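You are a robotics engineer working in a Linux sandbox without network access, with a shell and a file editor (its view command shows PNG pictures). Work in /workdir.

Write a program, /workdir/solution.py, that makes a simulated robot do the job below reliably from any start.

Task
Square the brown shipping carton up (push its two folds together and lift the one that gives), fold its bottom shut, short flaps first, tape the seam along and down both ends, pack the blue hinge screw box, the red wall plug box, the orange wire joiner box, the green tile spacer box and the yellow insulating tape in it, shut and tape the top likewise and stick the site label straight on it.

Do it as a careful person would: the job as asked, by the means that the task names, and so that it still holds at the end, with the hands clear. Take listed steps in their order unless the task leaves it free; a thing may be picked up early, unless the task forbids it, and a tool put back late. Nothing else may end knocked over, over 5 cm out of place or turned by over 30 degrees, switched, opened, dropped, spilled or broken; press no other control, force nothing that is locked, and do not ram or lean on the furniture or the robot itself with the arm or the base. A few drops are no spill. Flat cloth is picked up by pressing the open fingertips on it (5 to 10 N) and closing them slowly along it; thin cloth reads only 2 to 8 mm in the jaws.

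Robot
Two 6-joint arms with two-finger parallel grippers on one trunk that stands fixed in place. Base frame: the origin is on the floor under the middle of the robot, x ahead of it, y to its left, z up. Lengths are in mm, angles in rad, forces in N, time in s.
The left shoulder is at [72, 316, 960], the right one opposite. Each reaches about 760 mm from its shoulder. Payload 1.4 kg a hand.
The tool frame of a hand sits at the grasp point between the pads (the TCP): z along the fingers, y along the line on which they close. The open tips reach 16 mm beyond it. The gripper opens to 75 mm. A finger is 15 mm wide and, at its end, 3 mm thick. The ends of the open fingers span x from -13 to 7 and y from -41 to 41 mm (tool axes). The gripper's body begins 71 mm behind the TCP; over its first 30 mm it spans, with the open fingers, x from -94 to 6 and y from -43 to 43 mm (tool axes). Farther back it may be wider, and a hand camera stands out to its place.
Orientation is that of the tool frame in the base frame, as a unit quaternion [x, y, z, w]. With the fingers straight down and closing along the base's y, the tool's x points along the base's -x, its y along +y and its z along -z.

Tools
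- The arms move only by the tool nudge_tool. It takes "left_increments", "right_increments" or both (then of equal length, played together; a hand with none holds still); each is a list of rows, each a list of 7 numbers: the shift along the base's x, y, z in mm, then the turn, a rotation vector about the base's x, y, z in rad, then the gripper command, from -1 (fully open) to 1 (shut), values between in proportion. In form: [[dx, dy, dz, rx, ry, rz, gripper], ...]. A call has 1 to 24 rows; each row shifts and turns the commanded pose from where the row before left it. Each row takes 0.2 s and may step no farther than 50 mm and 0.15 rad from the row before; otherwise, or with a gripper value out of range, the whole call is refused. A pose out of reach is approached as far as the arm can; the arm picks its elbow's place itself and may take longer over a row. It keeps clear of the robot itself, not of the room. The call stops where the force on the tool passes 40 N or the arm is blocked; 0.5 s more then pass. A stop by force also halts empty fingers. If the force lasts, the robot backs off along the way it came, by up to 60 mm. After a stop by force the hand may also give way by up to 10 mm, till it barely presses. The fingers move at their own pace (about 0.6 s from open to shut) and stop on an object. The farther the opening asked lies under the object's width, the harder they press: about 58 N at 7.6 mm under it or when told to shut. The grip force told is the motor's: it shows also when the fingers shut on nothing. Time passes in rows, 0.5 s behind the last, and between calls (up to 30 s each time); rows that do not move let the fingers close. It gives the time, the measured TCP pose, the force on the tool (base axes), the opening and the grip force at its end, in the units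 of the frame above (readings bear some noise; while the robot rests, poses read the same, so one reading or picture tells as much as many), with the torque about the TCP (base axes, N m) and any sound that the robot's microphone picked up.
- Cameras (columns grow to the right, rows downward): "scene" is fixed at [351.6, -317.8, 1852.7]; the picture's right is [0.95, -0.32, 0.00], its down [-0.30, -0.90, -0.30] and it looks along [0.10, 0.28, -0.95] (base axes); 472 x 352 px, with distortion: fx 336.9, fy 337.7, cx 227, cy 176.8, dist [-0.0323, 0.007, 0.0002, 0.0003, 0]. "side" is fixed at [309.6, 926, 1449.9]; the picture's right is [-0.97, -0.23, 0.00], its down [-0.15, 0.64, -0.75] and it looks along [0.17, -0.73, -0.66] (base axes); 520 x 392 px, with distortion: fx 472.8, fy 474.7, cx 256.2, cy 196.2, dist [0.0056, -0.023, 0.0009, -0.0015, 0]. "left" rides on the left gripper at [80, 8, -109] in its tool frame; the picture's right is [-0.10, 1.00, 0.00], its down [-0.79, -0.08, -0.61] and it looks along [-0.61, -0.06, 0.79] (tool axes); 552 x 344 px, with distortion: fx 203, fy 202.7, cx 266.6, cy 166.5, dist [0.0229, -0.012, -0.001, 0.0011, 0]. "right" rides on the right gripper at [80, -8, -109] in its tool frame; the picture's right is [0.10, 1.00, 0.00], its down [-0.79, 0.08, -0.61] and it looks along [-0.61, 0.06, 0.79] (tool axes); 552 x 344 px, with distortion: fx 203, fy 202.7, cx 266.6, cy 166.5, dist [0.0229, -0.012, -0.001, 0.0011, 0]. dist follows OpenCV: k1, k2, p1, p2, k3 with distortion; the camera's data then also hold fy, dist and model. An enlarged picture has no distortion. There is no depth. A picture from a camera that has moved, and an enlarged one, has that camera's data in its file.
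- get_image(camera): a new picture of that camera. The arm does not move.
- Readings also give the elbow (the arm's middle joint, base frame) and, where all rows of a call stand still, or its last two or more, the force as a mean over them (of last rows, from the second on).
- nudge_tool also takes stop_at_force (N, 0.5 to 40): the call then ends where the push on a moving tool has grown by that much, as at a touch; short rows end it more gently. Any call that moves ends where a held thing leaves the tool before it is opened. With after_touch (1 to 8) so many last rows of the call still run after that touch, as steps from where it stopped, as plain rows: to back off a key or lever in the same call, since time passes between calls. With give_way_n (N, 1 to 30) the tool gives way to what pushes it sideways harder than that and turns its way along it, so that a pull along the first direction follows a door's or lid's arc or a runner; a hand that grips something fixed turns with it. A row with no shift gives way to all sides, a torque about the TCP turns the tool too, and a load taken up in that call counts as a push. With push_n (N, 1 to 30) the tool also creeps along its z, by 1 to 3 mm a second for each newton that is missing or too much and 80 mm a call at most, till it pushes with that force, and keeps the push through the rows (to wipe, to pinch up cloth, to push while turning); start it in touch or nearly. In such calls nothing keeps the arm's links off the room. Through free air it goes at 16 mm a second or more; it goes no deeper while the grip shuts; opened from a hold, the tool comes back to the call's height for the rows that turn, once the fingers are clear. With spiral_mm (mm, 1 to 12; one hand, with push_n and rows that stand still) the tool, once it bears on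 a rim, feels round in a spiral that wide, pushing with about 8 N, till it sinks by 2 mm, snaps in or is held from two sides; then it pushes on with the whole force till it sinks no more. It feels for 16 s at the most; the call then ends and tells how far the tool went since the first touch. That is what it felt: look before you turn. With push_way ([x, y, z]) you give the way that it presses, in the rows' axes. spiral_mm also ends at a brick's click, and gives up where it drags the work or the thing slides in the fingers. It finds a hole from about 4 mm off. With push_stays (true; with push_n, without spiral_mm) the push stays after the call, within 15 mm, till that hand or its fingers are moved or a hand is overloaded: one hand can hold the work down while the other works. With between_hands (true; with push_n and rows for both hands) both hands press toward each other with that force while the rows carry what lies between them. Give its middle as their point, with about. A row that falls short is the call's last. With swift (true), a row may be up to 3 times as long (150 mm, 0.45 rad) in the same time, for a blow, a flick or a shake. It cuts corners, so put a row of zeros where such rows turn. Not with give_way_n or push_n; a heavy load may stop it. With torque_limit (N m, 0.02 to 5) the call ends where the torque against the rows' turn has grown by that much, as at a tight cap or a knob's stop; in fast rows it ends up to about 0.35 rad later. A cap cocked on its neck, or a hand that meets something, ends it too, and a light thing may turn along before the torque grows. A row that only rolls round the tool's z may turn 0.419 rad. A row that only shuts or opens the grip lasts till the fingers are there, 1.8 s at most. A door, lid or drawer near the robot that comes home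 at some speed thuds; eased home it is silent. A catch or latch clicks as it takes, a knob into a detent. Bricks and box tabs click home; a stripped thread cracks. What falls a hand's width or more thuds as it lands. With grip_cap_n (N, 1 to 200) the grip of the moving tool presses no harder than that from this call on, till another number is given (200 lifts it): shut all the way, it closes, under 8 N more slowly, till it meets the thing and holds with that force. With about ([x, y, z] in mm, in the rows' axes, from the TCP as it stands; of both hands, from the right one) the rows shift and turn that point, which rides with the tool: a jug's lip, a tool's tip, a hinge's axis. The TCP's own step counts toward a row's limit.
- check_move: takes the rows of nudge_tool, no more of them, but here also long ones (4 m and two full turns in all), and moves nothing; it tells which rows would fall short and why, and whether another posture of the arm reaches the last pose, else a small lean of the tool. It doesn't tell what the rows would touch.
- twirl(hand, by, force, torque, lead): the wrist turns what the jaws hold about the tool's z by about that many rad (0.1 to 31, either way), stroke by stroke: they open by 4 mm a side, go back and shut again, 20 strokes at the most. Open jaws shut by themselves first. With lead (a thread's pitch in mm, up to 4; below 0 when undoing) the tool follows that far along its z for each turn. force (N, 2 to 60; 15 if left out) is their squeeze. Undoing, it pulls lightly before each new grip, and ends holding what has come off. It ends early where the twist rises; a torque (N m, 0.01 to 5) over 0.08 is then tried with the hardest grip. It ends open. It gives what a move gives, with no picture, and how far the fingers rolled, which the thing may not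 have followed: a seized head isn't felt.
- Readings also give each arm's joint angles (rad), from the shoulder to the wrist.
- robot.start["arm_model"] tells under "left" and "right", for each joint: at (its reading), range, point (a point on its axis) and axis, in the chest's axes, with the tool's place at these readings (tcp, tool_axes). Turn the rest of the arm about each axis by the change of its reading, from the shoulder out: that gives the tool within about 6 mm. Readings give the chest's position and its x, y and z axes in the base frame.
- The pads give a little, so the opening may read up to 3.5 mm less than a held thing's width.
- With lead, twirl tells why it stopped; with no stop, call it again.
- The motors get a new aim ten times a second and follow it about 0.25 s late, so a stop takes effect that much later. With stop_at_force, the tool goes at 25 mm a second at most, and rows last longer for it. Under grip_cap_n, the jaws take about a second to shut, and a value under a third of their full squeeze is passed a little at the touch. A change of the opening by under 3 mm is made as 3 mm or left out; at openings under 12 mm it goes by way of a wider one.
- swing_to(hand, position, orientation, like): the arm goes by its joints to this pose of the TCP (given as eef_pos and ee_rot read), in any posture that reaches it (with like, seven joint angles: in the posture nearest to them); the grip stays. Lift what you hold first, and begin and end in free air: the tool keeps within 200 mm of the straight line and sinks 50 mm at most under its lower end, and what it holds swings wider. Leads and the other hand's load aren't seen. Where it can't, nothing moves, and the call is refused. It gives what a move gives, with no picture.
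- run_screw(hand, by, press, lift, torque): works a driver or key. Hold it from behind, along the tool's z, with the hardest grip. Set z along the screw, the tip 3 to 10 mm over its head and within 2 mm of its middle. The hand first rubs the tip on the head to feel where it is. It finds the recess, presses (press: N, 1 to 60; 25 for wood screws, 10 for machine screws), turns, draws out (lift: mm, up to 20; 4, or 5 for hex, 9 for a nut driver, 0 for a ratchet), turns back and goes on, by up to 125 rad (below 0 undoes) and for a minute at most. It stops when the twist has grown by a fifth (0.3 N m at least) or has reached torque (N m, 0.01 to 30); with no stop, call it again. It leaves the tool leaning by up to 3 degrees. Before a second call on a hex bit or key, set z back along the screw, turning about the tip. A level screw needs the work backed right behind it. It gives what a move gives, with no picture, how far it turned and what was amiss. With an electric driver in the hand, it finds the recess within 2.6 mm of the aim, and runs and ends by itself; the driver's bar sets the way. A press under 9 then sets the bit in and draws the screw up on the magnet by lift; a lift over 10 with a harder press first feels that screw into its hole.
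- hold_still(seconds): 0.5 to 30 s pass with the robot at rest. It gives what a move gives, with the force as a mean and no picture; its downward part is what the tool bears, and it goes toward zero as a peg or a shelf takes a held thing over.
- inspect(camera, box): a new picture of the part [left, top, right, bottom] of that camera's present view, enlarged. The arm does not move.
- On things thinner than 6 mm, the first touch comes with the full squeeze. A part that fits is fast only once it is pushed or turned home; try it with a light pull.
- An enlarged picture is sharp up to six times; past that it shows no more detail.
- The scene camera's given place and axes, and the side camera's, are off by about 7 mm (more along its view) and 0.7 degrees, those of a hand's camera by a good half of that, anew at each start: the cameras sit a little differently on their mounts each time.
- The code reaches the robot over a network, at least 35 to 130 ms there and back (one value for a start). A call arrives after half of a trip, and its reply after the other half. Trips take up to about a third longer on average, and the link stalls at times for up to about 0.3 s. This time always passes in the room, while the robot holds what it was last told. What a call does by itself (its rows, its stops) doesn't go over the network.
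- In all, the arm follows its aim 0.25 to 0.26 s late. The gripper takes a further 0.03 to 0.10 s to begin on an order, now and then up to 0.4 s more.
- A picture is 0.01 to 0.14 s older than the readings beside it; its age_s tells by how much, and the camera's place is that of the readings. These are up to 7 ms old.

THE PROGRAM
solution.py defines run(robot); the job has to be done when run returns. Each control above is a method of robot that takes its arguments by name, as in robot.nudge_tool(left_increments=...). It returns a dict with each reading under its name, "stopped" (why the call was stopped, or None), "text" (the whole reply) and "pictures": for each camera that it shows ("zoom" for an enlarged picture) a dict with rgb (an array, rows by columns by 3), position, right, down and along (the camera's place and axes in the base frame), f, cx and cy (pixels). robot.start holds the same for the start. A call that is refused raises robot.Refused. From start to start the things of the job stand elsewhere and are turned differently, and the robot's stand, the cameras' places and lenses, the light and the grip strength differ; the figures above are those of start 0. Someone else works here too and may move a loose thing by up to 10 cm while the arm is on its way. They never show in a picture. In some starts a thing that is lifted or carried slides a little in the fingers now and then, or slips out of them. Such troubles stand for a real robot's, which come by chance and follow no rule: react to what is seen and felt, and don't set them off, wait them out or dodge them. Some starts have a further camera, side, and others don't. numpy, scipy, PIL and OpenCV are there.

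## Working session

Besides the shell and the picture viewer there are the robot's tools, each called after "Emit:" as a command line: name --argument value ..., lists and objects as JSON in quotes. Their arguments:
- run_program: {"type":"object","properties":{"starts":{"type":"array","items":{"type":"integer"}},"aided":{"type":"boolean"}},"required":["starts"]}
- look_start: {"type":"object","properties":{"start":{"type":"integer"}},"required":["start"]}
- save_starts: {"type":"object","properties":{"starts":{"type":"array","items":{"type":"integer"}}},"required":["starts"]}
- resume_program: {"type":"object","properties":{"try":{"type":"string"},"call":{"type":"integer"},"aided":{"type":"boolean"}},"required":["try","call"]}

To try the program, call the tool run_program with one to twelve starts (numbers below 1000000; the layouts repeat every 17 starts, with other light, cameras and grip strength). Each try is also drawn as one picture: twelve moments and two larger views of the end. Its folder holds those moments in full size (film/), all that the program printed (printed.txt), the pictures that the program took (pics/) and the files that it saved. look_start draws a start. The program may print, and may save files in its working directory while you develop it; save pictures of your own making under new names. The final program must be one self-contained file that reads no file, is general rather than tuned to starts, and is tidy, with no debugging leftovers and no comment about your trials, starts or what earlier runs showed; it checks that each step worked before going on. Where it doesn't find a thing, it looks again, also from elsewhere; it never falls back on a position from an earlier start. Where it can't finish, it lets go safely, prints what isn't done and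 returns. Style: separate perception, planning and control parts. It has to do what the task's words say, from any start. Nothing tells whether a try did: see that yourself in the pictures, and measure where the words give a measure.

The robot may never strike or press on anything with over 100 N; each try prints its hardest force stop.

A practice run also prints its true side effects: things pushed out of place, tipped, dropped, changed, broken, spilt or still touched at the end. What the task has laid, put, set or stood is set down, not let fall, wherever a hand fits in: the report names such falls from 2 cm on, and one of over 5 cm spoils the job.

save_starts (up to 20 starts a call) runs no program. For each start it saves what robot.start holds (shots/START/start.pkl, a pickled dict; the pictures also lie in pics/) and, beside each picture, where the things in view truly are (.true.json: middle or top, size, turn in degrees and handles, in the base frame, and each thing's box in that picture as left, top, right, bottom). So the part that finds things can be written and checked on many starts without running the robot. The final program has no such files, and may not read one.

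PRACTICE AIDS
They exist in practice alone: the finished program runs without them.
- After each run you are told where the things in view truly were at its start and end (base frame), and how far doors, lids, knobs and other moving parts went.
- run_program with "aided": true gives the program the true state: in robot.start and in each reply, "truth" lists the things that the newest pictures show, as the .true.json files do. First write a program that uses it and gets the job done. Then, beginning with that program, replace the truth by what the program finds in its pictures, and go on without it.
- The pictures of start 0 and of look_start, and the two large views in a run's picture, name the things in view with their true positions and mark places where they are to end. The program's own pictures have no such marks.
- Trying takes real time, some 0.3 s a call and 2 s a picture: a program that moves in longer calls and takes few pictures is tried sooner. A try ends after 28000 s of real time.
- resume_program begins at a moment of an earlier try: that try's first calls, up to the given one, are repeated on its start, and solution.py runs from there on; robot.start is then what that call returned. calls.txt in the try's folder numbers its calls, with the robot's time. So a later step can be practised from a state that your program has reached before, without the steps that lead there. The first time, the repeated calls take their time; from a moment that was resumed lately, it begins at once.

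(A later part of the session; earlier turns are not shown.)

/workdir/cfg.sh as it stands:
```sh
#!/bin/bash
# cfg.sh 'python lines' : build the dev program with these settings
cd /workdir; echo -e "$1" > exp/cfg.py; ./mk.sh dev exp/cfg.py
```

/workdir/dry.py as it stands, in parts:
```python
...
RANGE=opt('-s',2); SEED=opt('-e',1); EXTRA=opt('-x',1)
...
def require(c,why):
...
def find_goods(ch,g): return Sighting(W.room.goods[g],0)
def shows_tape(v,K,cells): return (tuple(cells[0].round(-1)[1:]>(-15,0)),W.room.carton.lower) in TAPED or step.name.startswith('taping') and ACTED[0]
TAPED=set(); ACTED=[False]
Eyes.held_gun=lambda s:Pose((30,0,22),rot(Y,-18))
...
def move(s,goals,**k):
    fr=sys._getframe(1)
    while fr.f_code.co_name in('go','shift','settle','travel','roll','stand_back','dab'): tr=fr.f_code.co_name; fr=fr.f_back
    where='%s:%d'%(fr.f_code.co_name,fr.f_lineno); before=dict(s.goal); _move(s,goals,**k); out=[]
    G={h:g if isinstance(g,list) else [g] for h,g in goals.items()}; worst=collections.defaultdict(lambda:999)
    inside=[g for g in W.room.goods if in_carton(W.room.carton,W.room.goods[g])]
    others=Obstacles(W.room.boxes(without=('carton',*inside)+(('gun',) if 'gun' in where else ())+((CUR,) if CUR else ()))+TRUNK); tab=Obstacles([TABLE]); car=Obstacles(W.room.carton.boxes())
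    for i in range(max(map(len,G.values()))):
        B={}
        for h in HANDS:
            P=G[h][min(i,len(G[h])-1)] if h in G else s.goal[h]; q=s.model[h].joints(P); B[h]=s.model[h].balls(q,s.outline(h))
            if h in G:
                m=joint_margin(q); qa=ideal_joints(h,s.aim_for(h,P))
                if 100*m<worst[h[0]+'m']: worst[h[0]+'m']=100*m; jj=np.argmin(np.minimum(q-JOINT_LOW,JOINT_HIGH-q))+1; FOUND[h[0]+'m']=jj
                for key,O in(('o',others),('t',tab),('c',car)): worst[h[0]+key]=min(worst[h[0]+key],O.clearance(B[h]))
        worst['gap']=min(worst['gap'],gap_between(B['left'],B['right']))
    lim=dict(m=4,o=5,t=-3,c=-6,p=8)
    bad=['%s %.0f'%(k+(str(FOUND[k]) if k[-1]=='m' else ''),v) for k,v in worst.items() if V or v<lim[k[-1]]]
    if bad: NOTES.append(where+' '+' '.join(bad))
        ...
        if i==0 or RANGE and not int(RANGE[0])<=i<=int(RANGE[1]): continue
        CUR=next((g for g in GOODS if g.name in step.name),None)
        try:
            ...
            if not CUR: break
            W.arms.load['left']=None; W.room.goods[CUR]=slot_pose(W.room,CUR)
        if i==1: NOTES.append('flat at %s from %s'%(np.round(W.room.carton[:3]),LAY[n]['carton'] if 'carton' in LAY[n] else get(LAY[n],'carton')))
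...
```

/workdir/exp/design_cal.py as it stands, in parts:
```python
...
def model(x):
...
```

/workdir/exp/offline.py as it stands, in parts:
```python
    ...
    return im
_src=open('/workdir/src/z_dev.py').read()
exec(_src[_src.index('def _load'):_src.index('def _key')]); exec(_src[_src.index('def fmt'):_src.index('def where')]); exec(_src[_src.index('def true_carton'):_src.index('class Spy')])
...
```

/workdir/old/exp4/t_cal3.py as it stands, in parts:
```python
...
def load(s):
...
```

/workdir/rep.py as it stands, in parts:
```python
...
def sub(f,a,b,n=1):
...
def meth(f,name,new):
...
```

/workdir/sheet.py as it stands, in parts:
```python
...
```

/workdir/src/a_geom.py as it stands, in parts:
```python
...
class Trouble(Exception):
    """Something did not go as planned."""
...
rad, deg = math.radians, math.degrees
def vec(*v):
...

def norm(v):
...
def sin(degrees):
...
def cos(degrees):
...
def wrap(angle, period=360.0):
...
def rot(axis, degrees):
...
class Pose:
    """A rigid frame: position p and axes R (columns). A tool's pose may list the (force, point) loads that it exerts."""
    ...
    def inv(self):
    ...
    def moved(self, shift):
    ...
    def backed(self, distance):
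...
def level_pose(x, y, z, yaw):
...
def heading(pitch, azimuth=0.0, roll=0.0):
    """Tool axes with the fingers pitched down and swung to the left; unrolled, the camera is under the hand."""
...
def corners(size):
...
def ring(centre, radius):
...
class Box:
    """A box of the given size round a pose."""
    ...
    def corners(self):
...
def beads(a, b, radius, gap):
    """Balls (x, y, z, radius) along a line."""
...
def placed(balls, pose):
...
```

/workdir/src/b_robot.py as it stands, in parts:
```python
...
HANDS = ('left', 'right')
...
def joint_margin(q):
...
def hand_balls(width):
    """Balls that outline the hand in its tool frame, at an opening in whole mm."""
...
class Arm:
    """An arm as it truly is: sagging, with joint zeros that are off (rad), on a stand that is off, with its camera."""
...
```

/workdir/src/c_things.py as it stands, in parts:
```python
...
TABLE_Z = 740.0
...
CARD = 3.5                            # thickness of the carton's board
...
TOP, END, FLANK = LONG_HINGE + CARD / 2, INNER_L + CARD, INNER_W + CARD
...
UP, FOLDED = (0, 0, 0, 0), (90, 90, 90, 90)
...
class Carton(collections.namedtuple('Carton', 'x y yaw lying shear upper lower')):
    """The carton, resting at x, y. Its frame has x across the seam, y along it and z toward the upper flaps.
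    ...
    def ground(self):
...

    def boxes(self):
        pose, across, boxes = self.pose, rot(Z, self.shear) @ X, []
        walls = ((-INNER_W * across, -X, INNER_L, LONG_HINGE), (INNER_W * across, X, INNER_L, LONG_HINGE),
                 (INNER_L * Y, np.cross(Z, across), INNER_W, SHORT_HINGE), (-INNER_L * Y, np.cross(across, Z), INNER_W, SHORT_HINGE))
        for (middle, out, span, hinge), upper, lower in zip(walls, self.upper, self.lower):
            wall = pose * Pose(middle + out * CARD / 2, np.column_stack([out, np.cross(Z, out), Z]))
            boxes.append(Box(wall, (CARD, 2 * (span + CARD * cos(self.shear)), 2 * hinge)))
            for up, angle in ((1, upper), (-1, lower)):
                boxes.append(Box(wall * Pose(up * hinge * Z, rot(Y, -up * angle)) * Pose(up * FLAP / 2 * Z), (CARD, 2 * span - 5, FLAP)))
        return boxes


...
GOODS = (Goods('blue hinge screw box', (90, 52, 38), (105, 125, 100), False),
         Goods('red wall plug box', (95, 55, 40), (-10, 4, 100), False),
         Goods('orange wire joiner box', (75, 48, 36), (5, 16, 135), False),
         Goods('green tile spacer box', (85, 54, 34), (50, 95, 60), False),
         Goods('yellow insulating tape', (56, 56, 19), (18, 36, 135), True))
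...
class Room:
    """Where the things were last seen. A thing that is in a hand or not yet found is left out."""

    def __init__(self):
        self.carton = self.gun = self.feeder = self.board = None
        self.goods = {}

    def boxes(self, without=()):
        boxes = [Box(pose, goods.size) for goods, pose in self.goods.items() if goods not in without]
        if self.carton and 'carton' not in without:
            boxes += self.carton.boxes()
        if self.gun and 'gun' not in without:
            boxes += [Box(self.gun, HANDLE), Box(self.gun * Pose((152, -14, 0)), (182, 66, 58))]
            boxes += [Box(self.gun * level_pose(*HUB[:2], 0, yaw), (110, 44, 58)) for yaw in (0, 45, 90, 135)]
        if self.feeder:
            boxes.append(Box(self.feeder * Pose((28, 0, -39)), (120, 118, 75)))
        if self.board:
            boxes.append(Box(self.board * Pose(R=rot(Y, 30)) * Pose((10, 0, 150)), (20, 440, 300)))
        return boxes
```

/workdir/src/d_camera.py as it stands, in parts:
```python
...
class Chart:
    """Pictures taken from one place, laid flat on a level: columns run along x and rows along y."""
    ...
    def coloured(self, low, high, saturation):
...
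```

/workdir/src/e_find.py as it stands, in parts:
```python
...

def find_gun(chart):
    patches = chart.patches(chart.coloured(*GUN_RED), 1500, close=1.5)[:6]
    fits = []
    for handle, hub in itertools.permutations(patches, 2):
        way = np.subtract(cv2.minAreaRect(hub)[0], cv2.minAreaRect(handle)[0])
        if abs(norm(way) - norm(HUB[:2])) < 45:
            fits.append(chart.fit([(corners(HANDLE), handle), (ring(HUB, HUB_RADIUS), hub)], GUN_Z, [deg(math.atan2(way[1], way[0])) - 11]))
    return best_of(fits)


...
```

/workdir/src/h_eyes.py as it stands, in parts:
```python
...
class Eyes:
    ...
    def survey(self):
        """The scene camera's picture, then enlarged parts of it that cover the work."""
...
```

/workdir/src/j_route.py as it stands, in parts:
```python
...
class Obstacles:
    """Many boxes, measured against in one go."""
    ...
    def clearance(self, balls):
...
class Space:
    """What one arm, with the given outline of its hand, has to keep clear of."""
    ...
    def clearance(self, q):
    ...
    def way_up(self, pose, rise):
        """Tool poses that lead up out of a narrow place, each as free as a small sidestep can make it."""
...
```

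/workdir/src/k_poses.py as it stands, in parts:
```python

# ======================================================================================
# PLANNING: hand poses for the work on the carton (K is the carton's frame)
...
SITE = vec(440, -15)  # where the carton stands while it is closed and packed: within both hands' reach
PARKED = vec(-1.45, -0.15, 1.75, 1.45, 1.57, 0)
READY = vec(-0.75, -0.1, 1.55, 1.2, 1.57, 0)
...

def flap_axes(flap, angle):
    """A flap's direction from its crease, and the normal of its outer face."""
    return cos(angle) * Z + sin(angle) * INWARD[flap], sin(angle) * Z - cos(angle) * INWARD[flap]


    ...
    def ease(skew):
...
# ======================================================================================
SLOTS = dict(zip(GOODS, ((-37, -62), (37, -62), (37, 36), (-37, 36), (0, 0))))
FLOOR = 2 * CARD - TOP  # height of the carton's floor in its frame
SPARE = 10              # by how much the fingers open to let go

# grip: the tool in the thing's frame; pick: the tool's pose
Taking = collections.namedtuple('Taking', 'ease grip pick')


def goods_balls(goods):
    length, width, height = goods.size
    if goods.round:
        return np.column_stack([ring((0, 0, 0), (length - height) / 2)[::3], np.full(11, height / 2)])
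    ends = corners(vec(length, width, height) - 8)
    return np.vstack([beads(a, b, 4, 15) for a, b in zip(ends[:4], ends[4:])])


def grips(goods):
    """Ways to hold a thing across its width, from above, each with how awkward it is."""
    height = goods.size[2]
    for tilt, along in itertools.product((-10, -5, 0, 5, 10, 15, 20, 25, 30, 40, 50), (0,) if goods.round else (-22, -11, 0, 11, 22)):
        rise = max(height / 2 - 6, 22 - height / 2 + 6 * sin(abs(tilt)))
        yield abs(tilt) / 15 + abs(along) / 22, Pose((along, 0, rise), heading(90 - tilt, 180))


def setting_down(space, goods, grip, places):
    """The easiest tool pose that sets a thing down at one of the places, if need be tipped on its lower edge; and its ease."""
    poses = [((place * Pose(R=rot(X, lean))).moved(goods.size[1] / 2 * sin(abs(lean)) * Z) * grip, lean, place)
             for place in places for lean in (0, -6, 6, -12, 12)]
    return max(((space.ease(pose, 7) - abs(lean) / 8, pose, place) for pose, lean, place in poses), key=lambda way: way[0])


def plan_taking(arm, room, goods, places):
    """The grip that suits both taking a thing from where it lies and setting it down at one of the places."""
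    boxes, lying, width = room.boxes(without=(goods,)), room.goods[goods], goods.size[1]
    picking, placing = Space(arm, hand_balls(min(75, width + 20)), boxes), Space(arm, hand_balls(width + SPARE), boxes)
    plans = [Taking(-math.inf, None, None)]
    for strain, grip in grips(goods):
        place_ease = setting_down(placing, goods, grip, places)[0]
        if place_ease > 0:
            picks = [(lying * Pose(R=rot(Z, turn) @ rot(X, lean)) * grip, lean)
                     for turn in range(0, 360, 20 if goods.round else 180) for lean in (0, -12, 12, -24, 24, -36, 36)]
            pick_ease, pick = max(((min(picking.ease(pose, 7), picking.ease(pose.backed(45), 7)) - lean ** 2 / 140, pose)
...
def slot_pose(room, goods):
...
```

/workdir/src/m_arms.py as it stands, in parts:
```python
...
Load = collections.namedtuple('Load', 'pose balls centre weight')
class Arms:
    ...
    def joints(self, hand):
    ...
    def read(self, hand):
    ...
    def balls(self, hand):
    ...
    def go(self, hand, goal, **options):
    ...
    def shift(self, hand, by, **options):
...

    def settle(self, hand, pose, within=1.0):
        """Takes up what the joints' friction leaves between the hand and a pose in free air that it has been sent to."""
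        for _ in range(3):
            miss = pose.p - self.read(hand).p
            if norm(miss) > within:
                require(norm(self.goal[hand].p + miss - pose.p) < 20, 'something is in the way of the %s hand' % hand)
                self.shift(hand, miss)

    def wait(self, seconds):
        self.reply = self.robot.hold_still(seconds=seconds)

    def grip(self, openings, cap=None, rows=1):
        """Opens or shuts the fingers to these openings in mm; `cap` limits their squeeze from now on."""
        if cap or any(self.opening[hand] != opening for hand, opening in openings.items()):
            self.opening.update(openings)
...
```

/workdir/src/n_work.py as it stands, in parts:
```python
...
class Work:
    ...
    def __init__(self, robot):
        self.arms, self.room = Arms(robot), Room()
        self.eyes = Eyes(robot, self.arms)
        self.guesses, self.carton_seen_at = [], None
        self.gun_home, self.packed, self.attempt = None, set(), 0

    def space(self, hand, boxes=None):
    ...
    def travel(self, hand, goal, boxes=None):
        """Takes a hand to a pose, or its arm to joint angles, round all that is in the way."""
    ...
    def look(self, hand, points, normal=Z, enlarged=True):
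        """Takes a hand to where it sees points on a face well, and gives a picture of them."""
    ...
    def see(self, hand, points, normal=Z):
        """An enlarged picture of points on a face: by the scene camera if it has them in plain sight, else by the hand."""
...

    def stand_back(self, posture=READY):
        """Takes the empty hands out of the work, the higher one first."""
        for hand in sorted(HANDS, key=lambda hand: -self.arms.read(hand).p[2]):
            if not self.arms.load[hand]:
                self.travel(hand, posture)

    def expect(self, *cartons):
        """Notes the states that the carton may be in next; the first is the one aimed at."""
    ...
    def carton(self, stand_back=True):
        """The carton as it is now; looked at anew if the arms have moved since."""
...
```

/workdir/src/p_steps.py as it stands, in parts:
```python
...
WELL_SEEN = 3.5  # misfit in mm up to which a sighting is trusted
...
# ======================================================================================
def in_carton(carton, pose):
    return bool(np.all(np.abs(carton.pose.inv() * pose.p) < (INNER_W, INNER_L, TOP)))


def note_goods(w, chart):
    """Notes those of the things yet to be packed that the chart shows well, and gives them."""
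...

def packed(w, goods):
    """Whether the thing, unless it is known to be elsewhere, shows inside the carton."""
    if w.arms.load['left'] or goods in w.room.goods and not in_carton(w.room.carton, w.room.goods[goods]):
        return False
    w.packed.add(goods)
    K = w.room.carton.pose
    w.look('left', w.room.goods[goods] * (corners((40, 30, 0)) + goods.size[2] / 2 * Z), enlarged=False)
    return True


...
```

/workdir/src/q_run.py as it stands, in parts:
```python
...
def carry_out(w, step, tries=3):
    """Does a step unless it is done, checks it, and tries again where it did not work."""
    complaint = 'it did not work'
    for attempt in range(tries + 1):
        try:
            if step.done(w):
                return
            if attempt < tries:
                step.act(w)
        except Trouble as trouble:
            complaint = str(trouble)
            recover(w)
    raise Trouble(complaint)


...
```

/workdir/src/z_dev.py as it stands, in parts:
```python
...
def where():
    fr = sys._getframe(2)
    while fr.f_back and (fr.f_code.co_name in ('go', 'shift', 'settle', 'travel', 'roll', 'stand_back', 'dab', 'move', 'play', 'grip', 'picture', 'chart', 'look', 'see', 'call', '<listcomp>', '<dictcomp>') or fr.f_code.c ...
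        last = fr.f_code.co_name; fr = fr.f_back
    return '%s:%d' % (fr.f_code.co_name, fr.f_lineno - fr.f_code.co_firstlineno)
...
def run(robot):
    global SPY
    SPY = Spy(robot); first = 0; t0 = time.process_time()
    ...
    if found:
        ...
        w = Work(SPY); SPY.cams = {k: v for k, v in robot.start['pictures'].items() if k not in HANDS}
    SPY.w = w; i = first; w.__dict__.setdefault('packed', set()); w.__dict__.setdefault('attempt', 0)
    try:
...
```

```bash
cd /workdir; cat rep.py; cat > exp/x.py <<'E'
exec(open('/workdir/exp/offline.py').read())
import time
arm=Arm('left')
SPARE=8
def grips(goods):
    height = goods.size[2]
    for tilt, along in itertools.product((-10, -5, 0, 5, 10, 15, 20, 25, 30, 40), (0,) if goods.round else (-24, -12, 0, 12, 24)):
        yield abs(tilt) / 15 + abs(along) / 22, Pose((along, 0, max(height / 2 - 2, 22 - height / 2 + 6 * sin(abs(tilt)))), heading(90 - tilt, 180))
def sd(space,goods,grip,place):
    poses = [((place * Pose(R=rot(X, lean))).moved(goods.size[1] / 2 * sin(abs(lean)) * Z) * grip, lean) for lean in (0, -6, 6, -12, 12,-18,18)]
    return max(((space.ease(pose, 12) - abs(lean) / 12, pose, lean) for pose, lean in poses), key=lambda way: way[0])
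for name,S in dict(a=((-37,-62),(37,-62),(37,36),(-37,36)),b=((-44,-64),(32,-64),(-44,33),(32,33)),c=((-46,-64),(30,-64),(46,33),(-29,33)),d=((46,-64),(-30,-64),(-46,33),(29,33)),e=((46,-64),(-30,-64),(46,33),(-29,33))).items():
  SLOTS.update(zip(GOODS,S))
  for sy in (-15,10):
    room=Room(); room.carton=Carton(440,sy,0,False,0,UP,FOLDED); out=[]
    for g in GOODS[:4]:
        sp=Space(arm,hand_balls(g.size[1]+SPARE),room.boxes()); place=slot_pose(room,g); res=[]
        for strain,grip in grips(g):
            e,pose,lean=sd(sp,g,grip,place); q=arm.joints(pose)
            res.append((round(e,1),round(deg(math.acos(-grip.R[2,2]))*np.sign(-grip.R[0,2])),grip.p[0],lean,round(joint_margin(q),2)))
        out.append(g.name[:3]+' '+' '.join('%.0f[t%d a%d l%d m%.2f]'%r for r in sorted(res,reverse=True)[:2]))
        room.goods[g]=place
    print(name,sy,' | '.join(out))
E
python3 exp/x.py
```

```text
"""helpers for editing the sources"""
import re
def sub(f,a,b,n=1):
    p='/workdir/src/'+f; s=open(p).read(); assert s.count(a)>=1,('missing',a); assert n==0 or s.count(a)==n,('count',s.count(a),a); open(p,'w').write(s.replace(a,b))
def fn(f,name,new):
    """replaces a top-level function or class"""
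    p='/workdir/src/'+f; s=open(p).read(); m=re.search(r'^(def|class) %s\b.*?(?=^\n\n\S|\Z)'%name,s,re.S|re.M); assert m,name
    new=new.strip('\n'); open(p,'w').write(s[:m.start()]+(new+'\n'+s[m.end():] if new else s[m.end():].lstrip('\n')))
def meth(f,name,new):
    p='/workdir/src/'+f; s=open(p).read(); ms=list(re.finditer(r'^    def %s\(.*?(?=^\n    def |^\n    @|^\n\n\S|\Z)'%name,s,re.S|re.M)); assert len(ms)==1,name; m=ms[0]
    new=new.strip('\n'); open(p,'w').write(s[:m.start()]+(new+'\n'+s[m.end():] if new else s[m.end()+1:]))
a -15 blu 7[t15 a24 l12 m0.34] 7[t20 a24 l12 m0.49] | red 4[t15 a24 l-12 m0.69] 3[t20 a24 l-12 m0.82] | ora 2[t-5 a-24 l-12 m0.41] -1[t0 a-24 l-12 m0.58] | gre -1[t0 a-24 l12 m0.11] -2[t-5 a-12 l6 m0.25]
a 10 blu 7[t15 a24 l12 m0.43] 7[t20 a24 l12 m0.55] | red 4[t15 a24 l-12 m0.84] 3[t20 a24 l-12 m0.95] | ora 3[t-5 a-24 l-12 m0.55] -1[t0 a-24 l-12 m0.67] | gre -1[t0 a-24 l12 m0.23] -2[t-5 a-12 l12 m0.15]
b -15 blu 3[t40 a-24 l18 m0.76] 2[t40 a-12 l18 m0.76] | red 5[t15 a24 l-12 m0.71] 4[t20 a24 l-12 m0.84] | ora 2[t0 a-24 l12 m0.14] -3[t-10 a0 l6 m0.18] | gre 2[t0 a-24 l-12 m0.59] 1[t-5 a-12 l-12 m0.50]
b 10 blu 1[t40 a-24 l18 m0.75] 0[t15 a24 l12 m0.45] | red 5[t15 a24 l-12 m0.86] 4[t20 a24 l-12 m0.97] | ora 2[t0 a-24 l12 m0.24] 1[t-5 a-12 l12 m0.17] | gre 2[t0 a-24 l-12 m0.68] 1[t-5 a-12 l-12 m0.60]
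c -15 blu 2[t40 a0 l18 m0.75] 2[t40 a-12 l18 m0.76] | red 5[t15 a24 l-12 m0.72] 4[t20 a24 l-6 m0.67] | ora 2[t0 a-24 l-18 m0.70] 1[t-5 a-12 l-18 m0.63] | gre 2[t0 a-24 l6 m0.28] 2[t-5 a-12 l6 m0.19]
c 10 blu 2[t40 a-24 l18 m0.75] 1[t40 a-12 l18 m0.75] | red 5[t15 a24 l-12 m0.87] 4[t20 a24 l-6 m0.81] | ora 2[t0 a-24 l-18 m0.80] 1[t-5 a-12 l-18 m0.72] | gre 2[t0 a-24 l6 m0.37] 2[t-5 a-12 l6 m0.30]
d -15 blu 7[t15 a24 l-18 m0.80] 6[t20 a24 l-18 m0.91] | red 5[t15 a24 l12 m0.27] 4[t20 a24 l12 m0.44] | ora 0[t0 a-24 l12 m0.15] -3[t-5 a-12 l6 m0.27] | gre 2[t0 a-24 l-12 m0.60] 1[t-5 a-12 l-12 m0.52]
d 10 blu 7[t15 a24 l-18 m0.94] 6[t20 a24 l-18 m1.04] | red 5[t15 a24 l6 m0.57] 4[t20 a24 l12 m0.51] | ora 0[t0 a-24 l12 m0.25] 0[t-5 a-12 l12 m0.18] | gre 2[t0 a-24 l-12 m0.69] 1[t-5 a-12 l-12 m0.61]
e -15 blu 7[t15 a24 l-18 m0.80] 6[t20 a24 l-18 m0.91] | red 5[t15 a24 l12 m0.27] 4[t20 a24 l12 m0.44] | ora 2[t0 a-24 l-18 m0.70] 1[t-5 a-12 l-18 m0.63] | gre 2[t0 a-24 l6 m0.28] 2[t-5 a-12 l6 m0.19]
e 10 blu 7[t15 a24 l-18 m0.94] 6[t20 a24 l-18 m1.04] | red 5[t15 a24 l6 m0.57] 4[t20 a24 l12 m0.51] | ora 2[t0 a-24 l-18 m0.80] 1[t-5 a-12 l-18 m0.72] | gre 2[t0 a-24 l6 m0.37] 2[t-5 a-12 l6 m0.30]
```

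```bash
cd /workdir; python3 - <<'E'
s=open('exp/x.py').read()
s=s[:s.index('for name,S in')]+'''
def closest(sp,pose):
    B=arm.balls(arm.joints(pose),sp.outline); O=sp.obstacles
    d=np.abs((B[:,:3]-O.p)@O.R)-O.half; D=np.sqrt((np.maximum(d,0)**2).sum(-1))+np.minimum(d.max(-1),0)-B[:,3]
    out=[]
    for i in np.argsort(D.min(1))[:3]:
        j=D[i].argmin(); out.append('%.0f box%s ball%s'%(D[i,j],(room.carton.pose.inv()*O.p[i,0]).round(),(pose.inv()*B[j,:3]).round()))
    return ' ; '.join(out)
SLOTS.update(zip(GOODS,((46,-64),(-30,-64),(46,33),(-29,33))))
room=Room(); room.carton=Carton(440,-15,0,False,0,UP,FOLDED)
for g in GOODS[:4]:
    sp=Space(arm,hand_balls(g.size[1]+SPARE),room.boxes()); place=slot_pose(room,g)
    for strain,grip in grips(g):
        t=round(deg(math.acos(-grip.R[2,2]))*np.sign(-grip.R[0,2]))
        if (g in GOODS[2:] and grip.p[0]==-24 and t<=0) or (g in GOODS[:2] and grip.p[0]==12 and t in(20,30)):
            e,pose,lean=sd(sp,g,grip,place); print(g.name[:3],t,lean,'%.1f m%.2f'%(e,joint_margin(arm.joints(pose))),closest(sp,pose))
    room.goods[g]=place
'''
open('exp/x.py','w').write(s)
E
python3 exp/x.py
```

```text
blu 20 -18 4.3 m0.85 6 box[   0. -122.   90.] ball[-84.  33. -84.] ; 7 box[87.  0. 94.] ball[  4.  55. -60.] ; 8 box[87.  0.  0.] ball[  4.  50. -44.]
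blu 30 -18 4.4 m1.05 6 box[87.  0. 94.] ball[  4.  55. -60.] ; 6 box[87.  0.  0.] ball[  4.  50. -44.] ; 14 box[  0. 122.  90.] ball[  88.   -8. -124.]
red 20 12 4.5 m0.39 5 box[ 46. -64. -27.] ball[  4.  41. -11.] ; 6 box[   0. -122.   90.] ball[-84. -33. -84.] ; 9 box[87.  0. 94.] ball[ -83.   38. -166.]
red 30 6 3.9 m0.87 4 box[-87.   0.   0.] ball[  4. -57. -60.] ; 4 box[-87.   0.  94.] ball[  4. -57. -60.] ; 7 box[ 46. -64. -27.] ball[  4.  41. -11.]
ora -10 -18 -18.2 m0.32 -17 box[   0. -122.   90.] ball[ -84.   38. -166.] ; 2 box[-30. -64. -26.] ball[-21. -39. -16.] ; 7 box[87.  0. 94.] ball[-88.  53. -66.]
ora -5 -12 -0.7 m0.27 0 box[   0. -122.   90.] ball[ -82.   40. -166.] ; 1 box[87.  0. 94.] ball[-88.  53. -66.] ; 3 box[87.  0.  0.] ball[-37.  51. -54.]
ora 0 -18 1.5 m0.70 3 box[  0. 122.  90.] ball[  88.   -8. -124.] ; 5 box[-30. -64. -26.] ball[-21. -39. -16.] ; 10 box[87.  0.  0.] ball[-9. 29. 14.]
gre -10 -12 -23.0 m0.50 -22 box[   0. -122.   90.] ball[ -87.   34. -166.] ; -14 box[-87.   0.  94.] ball[ -44.   -0. -166.] ; -6 box[-87.   0.   0.] ball[-84. -33. -84.]
gre -5 -6 -6.1 m0.49 -6 box[   0. -122.   90.] ball[ -85.   37. -166.] ; -3 box[-87.   0.   0.] ball[-34. -51. -47.] ; 1 box[-87.   0.  94.] ball[ -4. -33. -84.]
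gre 0 6 2.5 m0.28 3 box[  0. 122.  90.] ball[  88.    8. -124.] ; 7 box[-87.   0.  94.] ball[  4. -56. -60.] ; 7 box[-87.   0.   0.] ball[  4. -56. -60.]
```

```bash
cd /workdir; cat > exp/ed.py <<'E'
from rep import *
s=open('src/k_poses.py').read()
s=s[:s.index('SLOTS = dict(zip(GOODS')]+'''FLOOR = 2 * CARD - TOP  # height of the carton's floor in its frame
SPARE = 8               # by how much the fingers open to let go
# The boxes lie two by two on the floor; the roll lies on either pair. Each spot is x, y and the height of what is under it.
SPOTS = dict(zip(GOODS, ([(46, -70, 0)], [(-30, -68, 0)], [(46, 34, 0)], [(-29, 35, 0)], [(8, 15, 36), (8, -40, 40), (8, -60, 40)])))

# grip: the tool in the thing's frame; pick: the tool's pose; places: where the thing may go
Taking = collections.namedtuple('Taking', 'ease grip pick places')


def slots(goods):
    """The poses, in the carton's frame, that a thing may be packed in."""
    return [level_pose(x, y, FLOOR + under + goods.size[2] / 2, 90) for x, y, under in SPOTS[goods]]


def goods_balls(goods):
    length, width, height = goods.size
    if goods.round:
        return np.column_stack([ring((0, 0, 0), (length - height) / 2)[::3], np.full(11, height / 2)])
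    ends = corners(vec(length, width, height) - 8)
    return np.vstack([beads(a, b, 4, 15) for a, b in zip(ends[:4], ends[4:])])


def grips(goods):
    """Ways to hold a thing across its width, from above, each with how awkward it is."""
    height = goods.size[2]
    for tilt, along in itertools.product((-3, 0, 5, 10, 15, 20, 25, 30, 40, 50), (0,) if goods.round else (-26, -13, 0, 13, 26)):
        rise = max(height / 2 - 3 - tilt / 10, 20 - height / 2 + 6 * sin(abs(tilt)))
        yield abs(tilt) / 15 + abs(along) / 20, Pose((along, 0, rise), heading(90 - tilt, 180))


def setting_down(space, goods, grip, places):
    """The easiest tool pose that sets a thing down at one of the places, if need be tipped on its lower edge; its ease and the place."""
    poses = [((place * Pose(R=rot(X, lean))).moved(goods.size[1] / 2 * sin(abs(lean)) * Z) * grip, lean, place)
             for place in places for lean in (0, -6, 6, -12, 12, -18, 18)]
    return max(((pose, space.ease(pose, 7) - abs(lean) / 12, place) for pose, lean, place in poses), key=lambda way: way[1])


def plan_taking(arm, room, goods, places):
    """Of the grips that suit setting a thing down at one of the places, the best for taking it from where it lies."""
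    boxes, lying = room.boxes(without=(goods,)), room.goods[goods]
    picking, placing = Space(arm, hand_balls(75), boxes), Space(arm, hand_balls(goods.size[1] + SPARE), boxes)
    options = [(setting_down(placing, goods, grip, places)[1], strain, grip) for strain, grip in grips(goods)]
    least, plans = max(option[0] for option in options) - 4, []
    for place_ease, strain, grip in options:
        for turn, lean in itertools.product(range(0, 360, 20 if goods.round else 180), (0, -8, 8, -16, 16, -24, 24)):
            if place_ease > least:
                pick = lying * Pose(R=rot(Z, turn) @ rot(X, lean)) * grip
                lowest = min((pick * vec(-3, side, 16))[2] for side in (-39, 39))
                pick = pick.moved(max(0, TABLE_Z + 4 - lowest) * Z)
                ease = min(picking.ease(pick, 7), picking.ease(pick.backed(50), 7)) - lean ** 2 / (20 if goods.round else 80)
                plans.append((ease + place_ease - strain, Taking(ease, grip, pick, places)))
    return max(plans, key=lambda plan: plan[0])[1]


def clearing(room, goods):
    """Poses at a free spot of the table near the left arm, where a thing can be set down to take it anew."""
    others = Obstacles(room.boxes(without=(goods,)))
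    spots = [vec(x, y, TABLE_Z + goods.size[2] / 2) for x in range(390, 560, 20) for y in range(220, 420, 20)]
    spot = max(spots, key=lambda spot: min(105, others.clearance(np.append(spot, 0)[None])) - norm(spot[:2] - (440, 300)) / 20)
    return [level_pose(*spot, yaw) for yaw in (180, 150, 210)]


def plan_packing(arm, room, goods):
    """How to take a thing, and where to put it: in the carton or, if no grip suits that, nearer on the table."""
    direct = plan_taking(arm, room, goods, [room.carton.pose * slot for slot in slots(goods)])
    roundabout = direct if direct.ease > 0 else plan_taking(arm, room, goods, clearing(room, goods))
    plan = roundabout if roundabout.ease > direct.ease + 3 else direct
    require(plan.ease > -20, 'the %s is out of reach' % goods.name)
    return plan
'''
open('src/k_poses.py','w').write(s)

sub('c_things.py','''    """Where the things were last seen. A thing that is in a hand or not yet found is left out."""''','''    """Where the things were last seen; packed goods in the carton's frame. What is in a hand or not yet found is left out."""''')
sub('c_things.py','''        self.goods = {}
''','''        self.goods, self.packed = {}, {}
''')
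sub('c_things.py','''            boxes += self.carton.boxes()
''','''            boxes += self.carton.boxes() + [Box(self.carton.pose * pose, goods.size) for goods, pose in self.packed.items()]
''')
sub('c_things.py','''    def boxes(self):
        pose, across''','''    def covers(self, point):
        """Whether a point is in the standing carton, or straight over or under it."""
        return bool(np.all(np.abs(self.ground.inv() * point)[:2] < (FLANK, END)))

    def boxes(self):
        pose, across''')
sub('n_work.py','self.gun_home, self.packed, self.attempt = None, set(), 0','self.gun_home, self.attempt = None, 0')
meth('n_work.py','stand_back','''
    def stand_back(self, posture=READY):
        """Takes the hands out of the work, the higher one first; the hand with the tape gun has its own place."""
        for hand in sorted(HANDS, key=lambda hand: -self.arms.read(hand).p[2]):
            if hand == 'left' or not self.arms.load[hand]:
                self.travel(hand, posture)
''')
meth('m_arms.py','settle','''
    def settle(self, hand, pose, within=1.0):
        """Takes up what the joints' friction leaves between the hand and a pose in free air that it has been sent to."""
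        for _ in range(3):
            miss = pose.p - self.read(hand).p
            if norm(miss) > within:
                require(norm(self.goal[hand].p + miss - pose.p) < 20, 'something is in the way of the %s hand' % hand)
                self.shift(hand, miss)

    def go_on(self, hand, path, **options):
        """Goes on through the poses, aiming off by as much as the hand has trailed its goal so far."""
        miss = self.goal[hand].p - self.read(hand).p
        self.go(hand, [pose.moved(np.clip(miss, -7, 7)) for pose in path], **options)
''')
s=open('src/p_steps.py').read()
a=s.index('def in_carton(carton, pose)'); b=s.index('# ======',s.index('def packed(w, goods)'))
s=s[:a]+'''def note_goods(w, chart, misfit=WELL_SEEN):
    """Notes those of the things yet to be packed that the chart shows on the table, and gives them."""
    sightings = {goods: find_goods(chart, goods) for goods in GOODS if goods not in w.room.packed}
    seen = {goods: found.pose for goods, found in sightings.items() if found.misfit < misfit and not w.room.carton.covers(found.pose.p)}
    w.room.goods.update(seen)
    return seen


def search_goods(w, goods):
    """Looks for a thing with the scene camera, then from the left hand over its side of the table; True if it is found."""
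    w.room.goods.pop(goods, None)
    w.stand_back(PARKED)
    area = (150, -350), (850, 680), TABLE_Z
    views = itertools.chain([w.eyes.survey()], ([w.look('left', corners((160, 160, 0)) + (x, y, TABLE_Z + 45), enlarged=False)]
                                                for x, y in ((400, 400), (420, 240), (600, 420), (600, 220), (280, 420))))
    return any(goods in note_goods(w, Chart(pictures, *area), 2 * WELL_SEEN) for pictures in views)


def approach_goods(w, goods):
    """Brings the open hand over a thing and looks at it from there, till it is where it was expected; gives the plan."""
    w.arms.grip({'left': 75})
    for _ in range(5):
        require(goods in w.room.goods or search_goods(w, goods), 'the %s is not to be found' % goods.name)
        aimed, plan = w.room.goods[goods], plan_packing(w.arms.model['left'], w.room, goods)
        w.travel('left', plan.pick.backed(75))
        found = find_goods(w.eyes.chart('left', aimed.p, 200), goods)
        if found.misfit > 2 * WELL_SEEN:
            del w.room.goods[goods]
            continue
        w.room.goods[goods] = found.pose
        if norm(found.pose.p - aimed.p) < 15 and (goods.round or abs(wrap(found.pose.yaw - aimed.yaw, 180)) < 10):
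            return plan._replace(pick=plan.pick.moved(found.pose.p - aimed.p))
    raise Trouble('the %s is not to be made out from the hand' % goods.name)


def pick_up(w, goods, plan):
    arms, (_, width, height) = w.arms, goods.size
    arms.go('left', plan.pick.backed(35), step=15)
    arms.go_on('left', [plan.pick], step=12)
    require(norm(arms.read('left').p - plan.pick.p) < 10, 'the fingers do not get round the %s' % goods.name)
    arms.grip({'left': 0}, cap=14, rows=5)
    require(height - 6 < arms.width('left') < width + 7, 'the %s is not between the fingers' % goods.name)
    held = plan.grip.inv()
    arms.load['left'] = Load(held, placed(goods_balls(goods), held), held.p, 1.0)
    del w.room.goods[goods]
    arms.go('left', [plan.pick.moved(8 * Z), plan.pick.backed(50).moved(8 * Z)], step=15)


def set_down(w, goods, places):
    arms, room = w.arms, w.room
    opened = Space(arms.model['left'], hand_balls(goods.size[1] + SPARE), room.boxes())
    pose, _, place = setting_down(opened, goods, arms.load['left'].pose.inv(), places)
    inside = room.carton.covers(place.p)
    way = w.space('left').way_up(pose.moved(2 * Z), 190 if inside else 70)
    w.travel('left', way[-1])
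    arms.go('left', way[:4:-1], step=16)
    arms.go_on('left', way[4::-1], step=12)
    if arms.read('left').p[2] > pose.p[2] + 15:
        arms.go('left', way[3:], step=20)
        raise Trouble('the %s does not go down into its place' % goods.name)
    arms.load['left'] = None
    if inside:
        room.packed[goods] = room.carton.pose.inv() * place
    else:
        room.goods[goods] = place
    arms.grip({'left': arms.width('left') + SPARE + 2}, rows=2)
    arms.go('left', way[1:], step=20, loose=True)


def pack(w, goods):
    carton = w.carton()
    if w.arms.load['left']:
        return set_down(w, goods, [(carton.pose * slot).moved(wobble(w.attempt, 6)) for slot in slots(goods)])
    plan = approach_goods(w, goods)
    pick_up(w, goods, plan)
    set_down(w, goods, plan.places)


def packed(w, goods):
    """Whether the thing shows inside the carton or, having been left there, nowhere else."""
    room = w.room
    if w.arms.load['left'] or goods in room.goods:
        return False
    carton, left_at = w.carton(), room.packed.pop(goods, None)
    spots = left_at * (corners((30, 20, 0)) + goods.size[2] / 2 * Z) if left_at else corners((110, 170, 0))
    if shows_goods(w.see('left', carton.pose * spots), carton, goods) or left_at and not search_goods(w, goods):
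        room.packed[goods] = left_at or slots(goods)[0]
    return goods in room.packed


'''+s[b:]
open('src/p_steps.py','w').write(s)
sub('e_find.py','def find_gun(chart):','''def shows_goods(view, carton, goods):
    """Whether a thing's colour shows inside the open carton."""
    chart = Chart([view], carton.pose.p[:2] - 130, carton.pose.p[:2] + 130, TABLE_Z + 45)
    patches = chart.patches(chart.coloured(*goods.colour), 0.15 * goods.size[0] * goods.size[1])
    return any(carton.covers(np.append(patch.mean(0), 0)) for patch in patches)


def find_gun(chart):''')
sub('k_poses.py','def flap_axes(flap, angle):','''def wobble(attempt, size):
    """A small level shift that differs from one attempt to the next, so that a retry does not repeat a near miss."""
    return size * vec(cos(125 * attempt), sin(125 * attempt), 0) if attempt else 0 * Z


def flap_axes(flap, angle):''')
sub('q_run.py','''    for attempt in range(tries + 1):
        try:
            if step.done(w):
                return
            if attempt < tries:''','''    for w.attempt in range(tries + 1):
        try:
            if step.done(w):
                return
            if w.attempt < tries:''')
sub('z_dev.py',"w.__dict__.setdefault('packed', set())","w.room.__dict__.setdefault('packed', {})")
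s=open('dry.py').read()
s=s.replace("    inside=[g for g in W.room.goods if in_carton(W.room.carton,W.room.goods[g])]\n","    inside=[]\n")
s=s.replace("W.room.goods[CUR]=slot_pose(W.room,CUR)","W.room.goods.pop(CUR,None); W.room.packed[CUR]=slots(CUR)[0]")
s=s.replace("TAPED=set()","def shows_goods(*a): return True\nTAPED=set()").replace("'go','shift',","'go','go_on','shift',")
s=s.replace("        CUR=next(","        if RANGE and i==int(RANGE[0]) and i>3: W.room.carton=Carton(*SITE,0,False,0,UP if i in(4,5,17,18,23,24) else FOLDED if i in(13,15,32,34) else (52,52,84,84),FOLDED if i>15 else UP)\n        CUR=next(")
open('dry.py','w').write(s)
sub('z_dev.py',"'go', 'shift',","'go', 'go_on', 'shift',")
E
cp exp/ed.py ed.py; python3 ed.py; rm ed.py; (./dry.py 0 1 2 3 4 5 6 7 8 -s 18 22 > /tmp/a.txt 2>&1 & ./dry.py 9 10 11 12 13 14 15 16 -s 18 22 > /tmp/b.txt 2>&1; wait); cat /tmp/a.txt /tmp/b.txt | cut -c1-200 | paste -sd' ' | sed 's/== /\n/g' | cut -c1-700
```

```text
layout 0 calls 74 robot 163 s cpu 13 20 second go 
layout 1 calls 73 robot 159 s cpu 14 21 second go 
layout 2 calls 72 robot 158 s cpu 13 21 second go 
layout 3 calls 72 robot 163 s cpu 13 21 second go 
layout 4 calls 61 robot 143 s cpu 12  
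layout 5 calls 61 robot 140 s cpu 11  
layout 6 calls 63 robot 147 s cpu 11  
layout 7 calls 72 robot 158 s cpu 12 21 second go 
layout 8 calls 72 robot 159 s cpu 13 20 second go 
layout 9 calls 62 robot 143 s cpu 11 20 pick_up:437 lo 5 
layout 10 calls 62 robot 143 s cpu 12 19 pick_up:444 lo 3 
layout 11 calls 60 robot 139 s cpu 11 19 approach_goods:423 lo 4 19 pick_up:437 lo 3 
layout 12 calls 73 robot 162 s cpu 13 20 approach_goods:423 lm3 -13 21 second go 
layout 13 calls 85 robot 176 s cpu 16 18 second go 19 second go 
layout 14 calls 61 robot 143 s cpu 11  
layout 15 calls 63 robot 148 s cpu 12 22 approach_goods:423 lm4 -4 
layout 16 calls 84 robot 179 s cpu 15 20 approach_goods:423 lm3 -4 20 second go 21 second go
```

```bash
cd /workdir; python3 - <<'E'
from rep import *
sub('k_poses.py','picking.ease(pick.backed(50), 7)','picking.ease(pick.backed(HOVER), 7)')
sub('k_poses.py',"SPARE = 8               # by how much the fingers open to let go\n","SPARE = 8               # by how much the fingers open to let go\nHOVER = 70              # from how far the hand takes its last look at a thing\n")
sub('p_steps.py','plan.pick.backed(75)','plan.pick.backed(HOVER)')
sub('q_run.py','tries=3','tries=4')
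E
./dry.py 0 -s 18 22; ./cfg.sh "LAST_STEP=22; ASSIST={'carton'}; TRIES=3; SNAP='set_down|pick_up:[3-9]'; SNAP_CAMS=('side','left')"
```

```text
== layout 0 calls 74 robot 163 s cpu 13
20 second go
```

Emit:
resume_program --try "065_start0" --call 232 --aided true

```text
start 0: the program ran to its end; ended at 802 s after 229 calls; force stops 0; side effects: none; picture: runs/066_start0/film.png
truly, at the start (base frame, mm): brown shipping carton middle [520.0, 100.0, 742.0], turned -90.0 degrees; blue hinge screw box middle [398.0, 312.0, 759.0], turned 68.0 degrees; brown shipping carton inside top [475.0, 100.0, 828.0], turned -90.0 degrees; red wall plug box middle [418.0, 500.0, 760.0], turned -6.0 degrees; orange wire joiner box middle [703.0, 355.0, 758.0], turned -160.0 degrees; green tile spacer box middle [525.0, 311.0, 757.0], turned -90.0 degrees; yellow insulating tape middle [632.0, 482.0, 749.0], turned -110.0 degrees; site label middle [440.0, -415.0, 815.0], turned -90.0 degrees; brown shipping carton back bottom flap middle [426.0, -70.0, 752.0], turned to 0.0 degrees (shut 90.0, open 0.0); brown shipping carton right bottom flap middle [430.0, -105.0, 745.0], turned to -0.0 degrees (shut 90.0, open 0.0); brown shipping carton front bottom flap middle [426.0, 100.0, 742.0], turned to 0.0 degrees (shut 90.0, open 0.0); brown shipping carton left bottom flap middle [430.0, 135.0, 749.0], turned to 0.0 degrees (shut 90.0, open 0.0); brown shipping carton back wall middle [520.0, -70.0, 752.0], turned to 178.0 degrees (shut 90.0, open 0.0); brown shipping carton left wall middle [520.0, 135.0, 749.0], turned to 2.0 degrees (shut 90.0, open 0.0); brown shipping carton back top flap middle [614.0, -70.0, 752.0], turned to 0.0 degrees (shut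 90.0, open 0.0); brown shipping carton front top flap middle [614.0, 100.0, 742.0], turned to 0.0 degrees (shut 90.0, open 0.0)
truly, at the end (base frame, mm): brown shipping carton middle [531.0, -9.0, 792.0], turned -91.0 degrees; blue hinge screw box middle [489.0, -82.0, 766.0], turned -92.0 degrees; brown shipping carton inside top [444.0, -9.0, 748.0], turned -91.0 degrees; red wall plug box middle [413.0, -77.0, 767.0], turned -88.0 degrees; orange wire joiner box middle [487.0, 17.0, 765.0], turned 91.0 degrees; green tile spacer box middle [412.0, 20.0, 764.0], turned -88.0 degrees; yellow insulating tape middle [452.0, -76.0, 796.0], turned 161.0 degrees; site label middle [440.0, -415.0, 815.0], turned -90.0 degrees; label feeder middle [466.0, -415.0, 777.0], turned -90.0 degrees
truly, parts that move: brown shipping carton back bottom flap turns from 90 (shut) to 0 (open) degrees: 0 at the start, 0 to 90.2 on the way, 90.1 at the end; brown shipping carton right bottom flap turns from 90 (shut) to 0 (open) degrees: -0 at the start, -0 to 90 on the way, 89.9 at the end; brown shipping carton front bottom flap turns from 90 (shut) to 0 (open) degrees: 0 at the start, 0 to 90.3 on the way, 90.1 at the end; brown shipping carton left bottom flap turns from 90 (shut) to 0 (open) degrees: 0 at the start, 0 to 90 on the way, 89.9 at the end; brown shipping carton back wall turns from 90 (shut) to 0 (open) degrees: 178 at the start, 92 to 178 on the way, 92 at the end; brown shipping carton left wall turns from 90 (shut) to 0 (open) degrees: 2 at the start, 2 to 88 on the way, 88 at the end; brown shipping carton back top flap turns from 90 (shut) to 0 (open) degrees: 0 at the start, 0 to 1.2 on the way, 1 at the end; brown shipping carton front top flap turns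 from 90 (shut) to 0 (open) degrees: 0 at the start, -9 to 2.1 on the way, 1.4 at the end
reached the end, cpu 24
```

```bash
cd /workdir; ./lg 66 0 999 'set_down|pick_up|==|!!|SEEN|leant|stopp' | cut -c1-170; ./sheet.py 66 'set_down-(8|18)_' 8 240
```

```text
##### 066_start0
== 18 packing the blue hinge screw box (resume at 232, t=521)
#236 pick_up:2 L(387 283 796) e(1 -2 4) F(-1 1 0) w75.0
#237 pick_up:3 L(392 295 758) e(1 -2 4) F(0 -1 0) w75.0
#240 pick_up:5 L(391 296 757) e(0 -1 2) F(-1 0 0) w51.7
#241 pick_up:10 L(378 279 809) e(-6 -1 -4) F(0 0 -3) w51.5
#242 set_down:6 L(479 -27 965) e(-6 22 -2) F(-1 2 -2) w51.5
#243 set_down:6 L(481 -46 961) e(-3 3 -6) F(-4 3 -6) w51.5
#246 set_down:7 L(483 -46 833) e(-4 5 -2) F(1 1 -2) w51.5
#249 set_down:8 L(492 -62 775) e(-4 5 -3) F(-3 2 -2) w51.5
#252 set_down:17 L(494 -66 780) e(-2 1 2) F(0 1 -1) w61.4 | S(444 -10) y-1.0 s2 (1 1 0 0)
#253 set_down:18 L(486 -50 972) e(2 -1 4) F(-3 2 -1) w61.4
   SEEN S(447 -11) y-0.3 s2 (-1 2 0 -1)  TRUE S(444 -10) y-1.0 s2 (1 1 0 0)
== 19 packing the red wall plug box (resume at 256, t=557)
#262 pick_up:2 L(388 501 799) e(0 1 5) F(0 0 0) w75.0
#263 pick_up:3 L(397 499 761) e(0 2 5) F(-1 0 0) w75.0
#266 pick_up:5 L(397 499 758) e(0 1 3) F(0 0 0) w53.9
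#267 pick_up:10 L(383 498 815) e(-1 -2 -2) F(-1 -2 -2) w53.9
#268 set_down:6 L(419 -44 970) e(0 -1 5) F(-3 2 -3) w53.9
#271 set_down:7 L(419 -50 835) e(0 -1 3) F(5 -4 0) w53.9
#274 set_down:8 L(419 -58 776) e(3 -1 7) F(0 0 0) w53.9
#277 set_down:17 L(418 -57 773) e(1 0 4) F(-1 1 0) w63.8
#278 set_down:18 L(417 -44 964) e(-1 -1 -1) F(5 -4 2) w63.8
   SEEN S(447 -11) y-0.2 s2 (-1 2 0 -1)  TRUE S(444 -10) y-1.0 s2 (1 1 0 0)
== 20 packing the orange wire joiner box (resume at 281, t=591)
#287 pick_up:2 L(694 354 789) e(-1 0 4) F(-6 0 0) w74.9
#288 pick_up:3 L(717 360 759) e(0 -2 5) F(2 0 -1) w74.9
#291 pick_up:5 L(715 361 755) e(-1 -1 1) F(-2 -2 0) w47.4
#292 pick_up:10 L(684 352 802) e(-1 1 -2) F(4 1 -1) w47.4
#293 set_down:6 L(402 299 833) e(0 -1 1) F(2 1 0) w47.4
#296 set_down:7 L(403 300 825) e(2 0 5) F(0 0 1) w47.4
#299 set_down:8 L(401 299 758) e(1 -1 3) F(0 0 0) w47.4
#302 set_down:17 L(401 299 758) e(1 -1 3) F(-1 0 1) w57.4
#303 set_down:18 L(400 299 831) e(-2 -1 -1) F(0 0 0) w57.4
== 20 packing the orange wire joiner box (resume at 303, t=616)
   SEEN S(446 -11) y-0.3 s2 (0 2 1 -1)  TRUE S(444 -10) y-1.0 s2 (1 1 0 0)
#311 pick_up:2 L(418 301 797) e(1 0 5) F(0 0 0) w75.0
#312 pick_up:3 L(416 300 757) e(2 0 4) F(0 0 0) w75.0
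#315 pick_up:5 L(415 300 754) e(0 0 2) F(1 0 0) w47.4
#316 pick_up:10 L(416 299 813) e(-2 -1 -2) F(0 0 -2) w47.4
#317 set_down:6 L(489 -9 969) e(1 0 2) F(1 0 0) w47.4
#320 set_down:7 L(488 -12 835) e(0 -1 1) F(4 -4 0) w47.4
#323 set_down:8 L(492 -6 772) e(-1 -2 -1) F(1 -2 -1) w47.4
#326 set_down:17 L(492 -6 775) e(0 -3 2) F(1 -2 0) w57.4
#327 set_down:18 L(489 -10 968) e(0 -1 1) F(-3 4 -1) w57.4
   SEEN S(447 -11) y-0.3 s2 (0 2 1 -1)  TRUE S(444 -10) y-1.0 s2 (1 1 0 0)
== 21 packing the green tile spacer box (resume at 330, t=652)
#336 pick_up:2 L(526 283 796) e(1 0 6) F(2 0 1) w75.0
#337 pick_up:3 L(526 282 755) e(2 -1 5) F(0 0 1) w75.0
#340 pick_up:5 L(525 283 753) e(0 -1 3) F(0 0 1) w53.0
#341 pick_up:10 L(524 283 810) e(-1 0 -3) F(0 0 -1) w53.0
#342 set_down:6 L(424 -4 961) e(1 1 1) F(3 -3 0) w53.0
#345 set_down:7 L(424 -10 834) e(3 -1 7) F(-4 2 -1) w53.0
#348 set_down:8 L(414 -4 763) e(-1 -1 3) F(-2 0 2) w53.0
#351 set_down:17 L(415 -3 763) e(0 -1 3) F(2 -2 -1) w63.0
#352 set_down:18 L(423 -5 957) e(1 -1 -2) F(4 -3 2) w63.0 | S(444 -10) y-1.0 s2 (1 1 0 -1)
   SEEN S(446 -11) y-0.2 s2 (1 2 0 -1)  TRUE S(444 -10) y-1.0 s2 (1 1 0 -1)
== 22 packing the yellow insulating tape (resume at 355, t=687)
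   !! step failed: the yellow insulating tape is not to be made out from the hand
   SEEN S(446 -11) y-0.4 s2 (1 2 0 -1)  TRUE S(444 -10) y-1.0 s2 (1 1 0 -1)
== 22 packing the yellow insulating tape (resume at 405, t=740)
#439 pick_up:2 L(621 485 785) e(-1 1 4) F(-7 -2 1) w75.0
#440 pick_up:3 L(640 482 751) e(-2 0 6) F(-2 0 1) w75.0
#443 pick_up:5 L(638 482 749) e(-3 -1 3) F(-3 -1 0) w54.2
#444 pick_up:10 L(616 484 806) e(1 0 4) F(5 2 -1) w54.2
#445 set_down:6 L(455 -78 994) e(1 -1 2) F(2 -2 0) w54.2
#448 set_down:7 L(455 -84 866) e(1 -3 6) F(1 -1 1) w54.2
#451 set_down:8 L(454 -81 803) e(2 -4 10) F(0 -1 -1) w54.2
#454 set_down:17 L(455 -81 803) e(2 -4 10) F(-1 0 1) w64.2
#455 set_down:18 L(452 -79 990) e(-3 -2 -2) F(4 -3 2) w64.2
   SEEN S(446 -11) y-0.7 s2 (1 2 0 -1)  TRUE S(444 -10) y-1.0 s2 (1 1 0 -1)
== end (resume at 459)
/workdir/runs/066_start0 24
```

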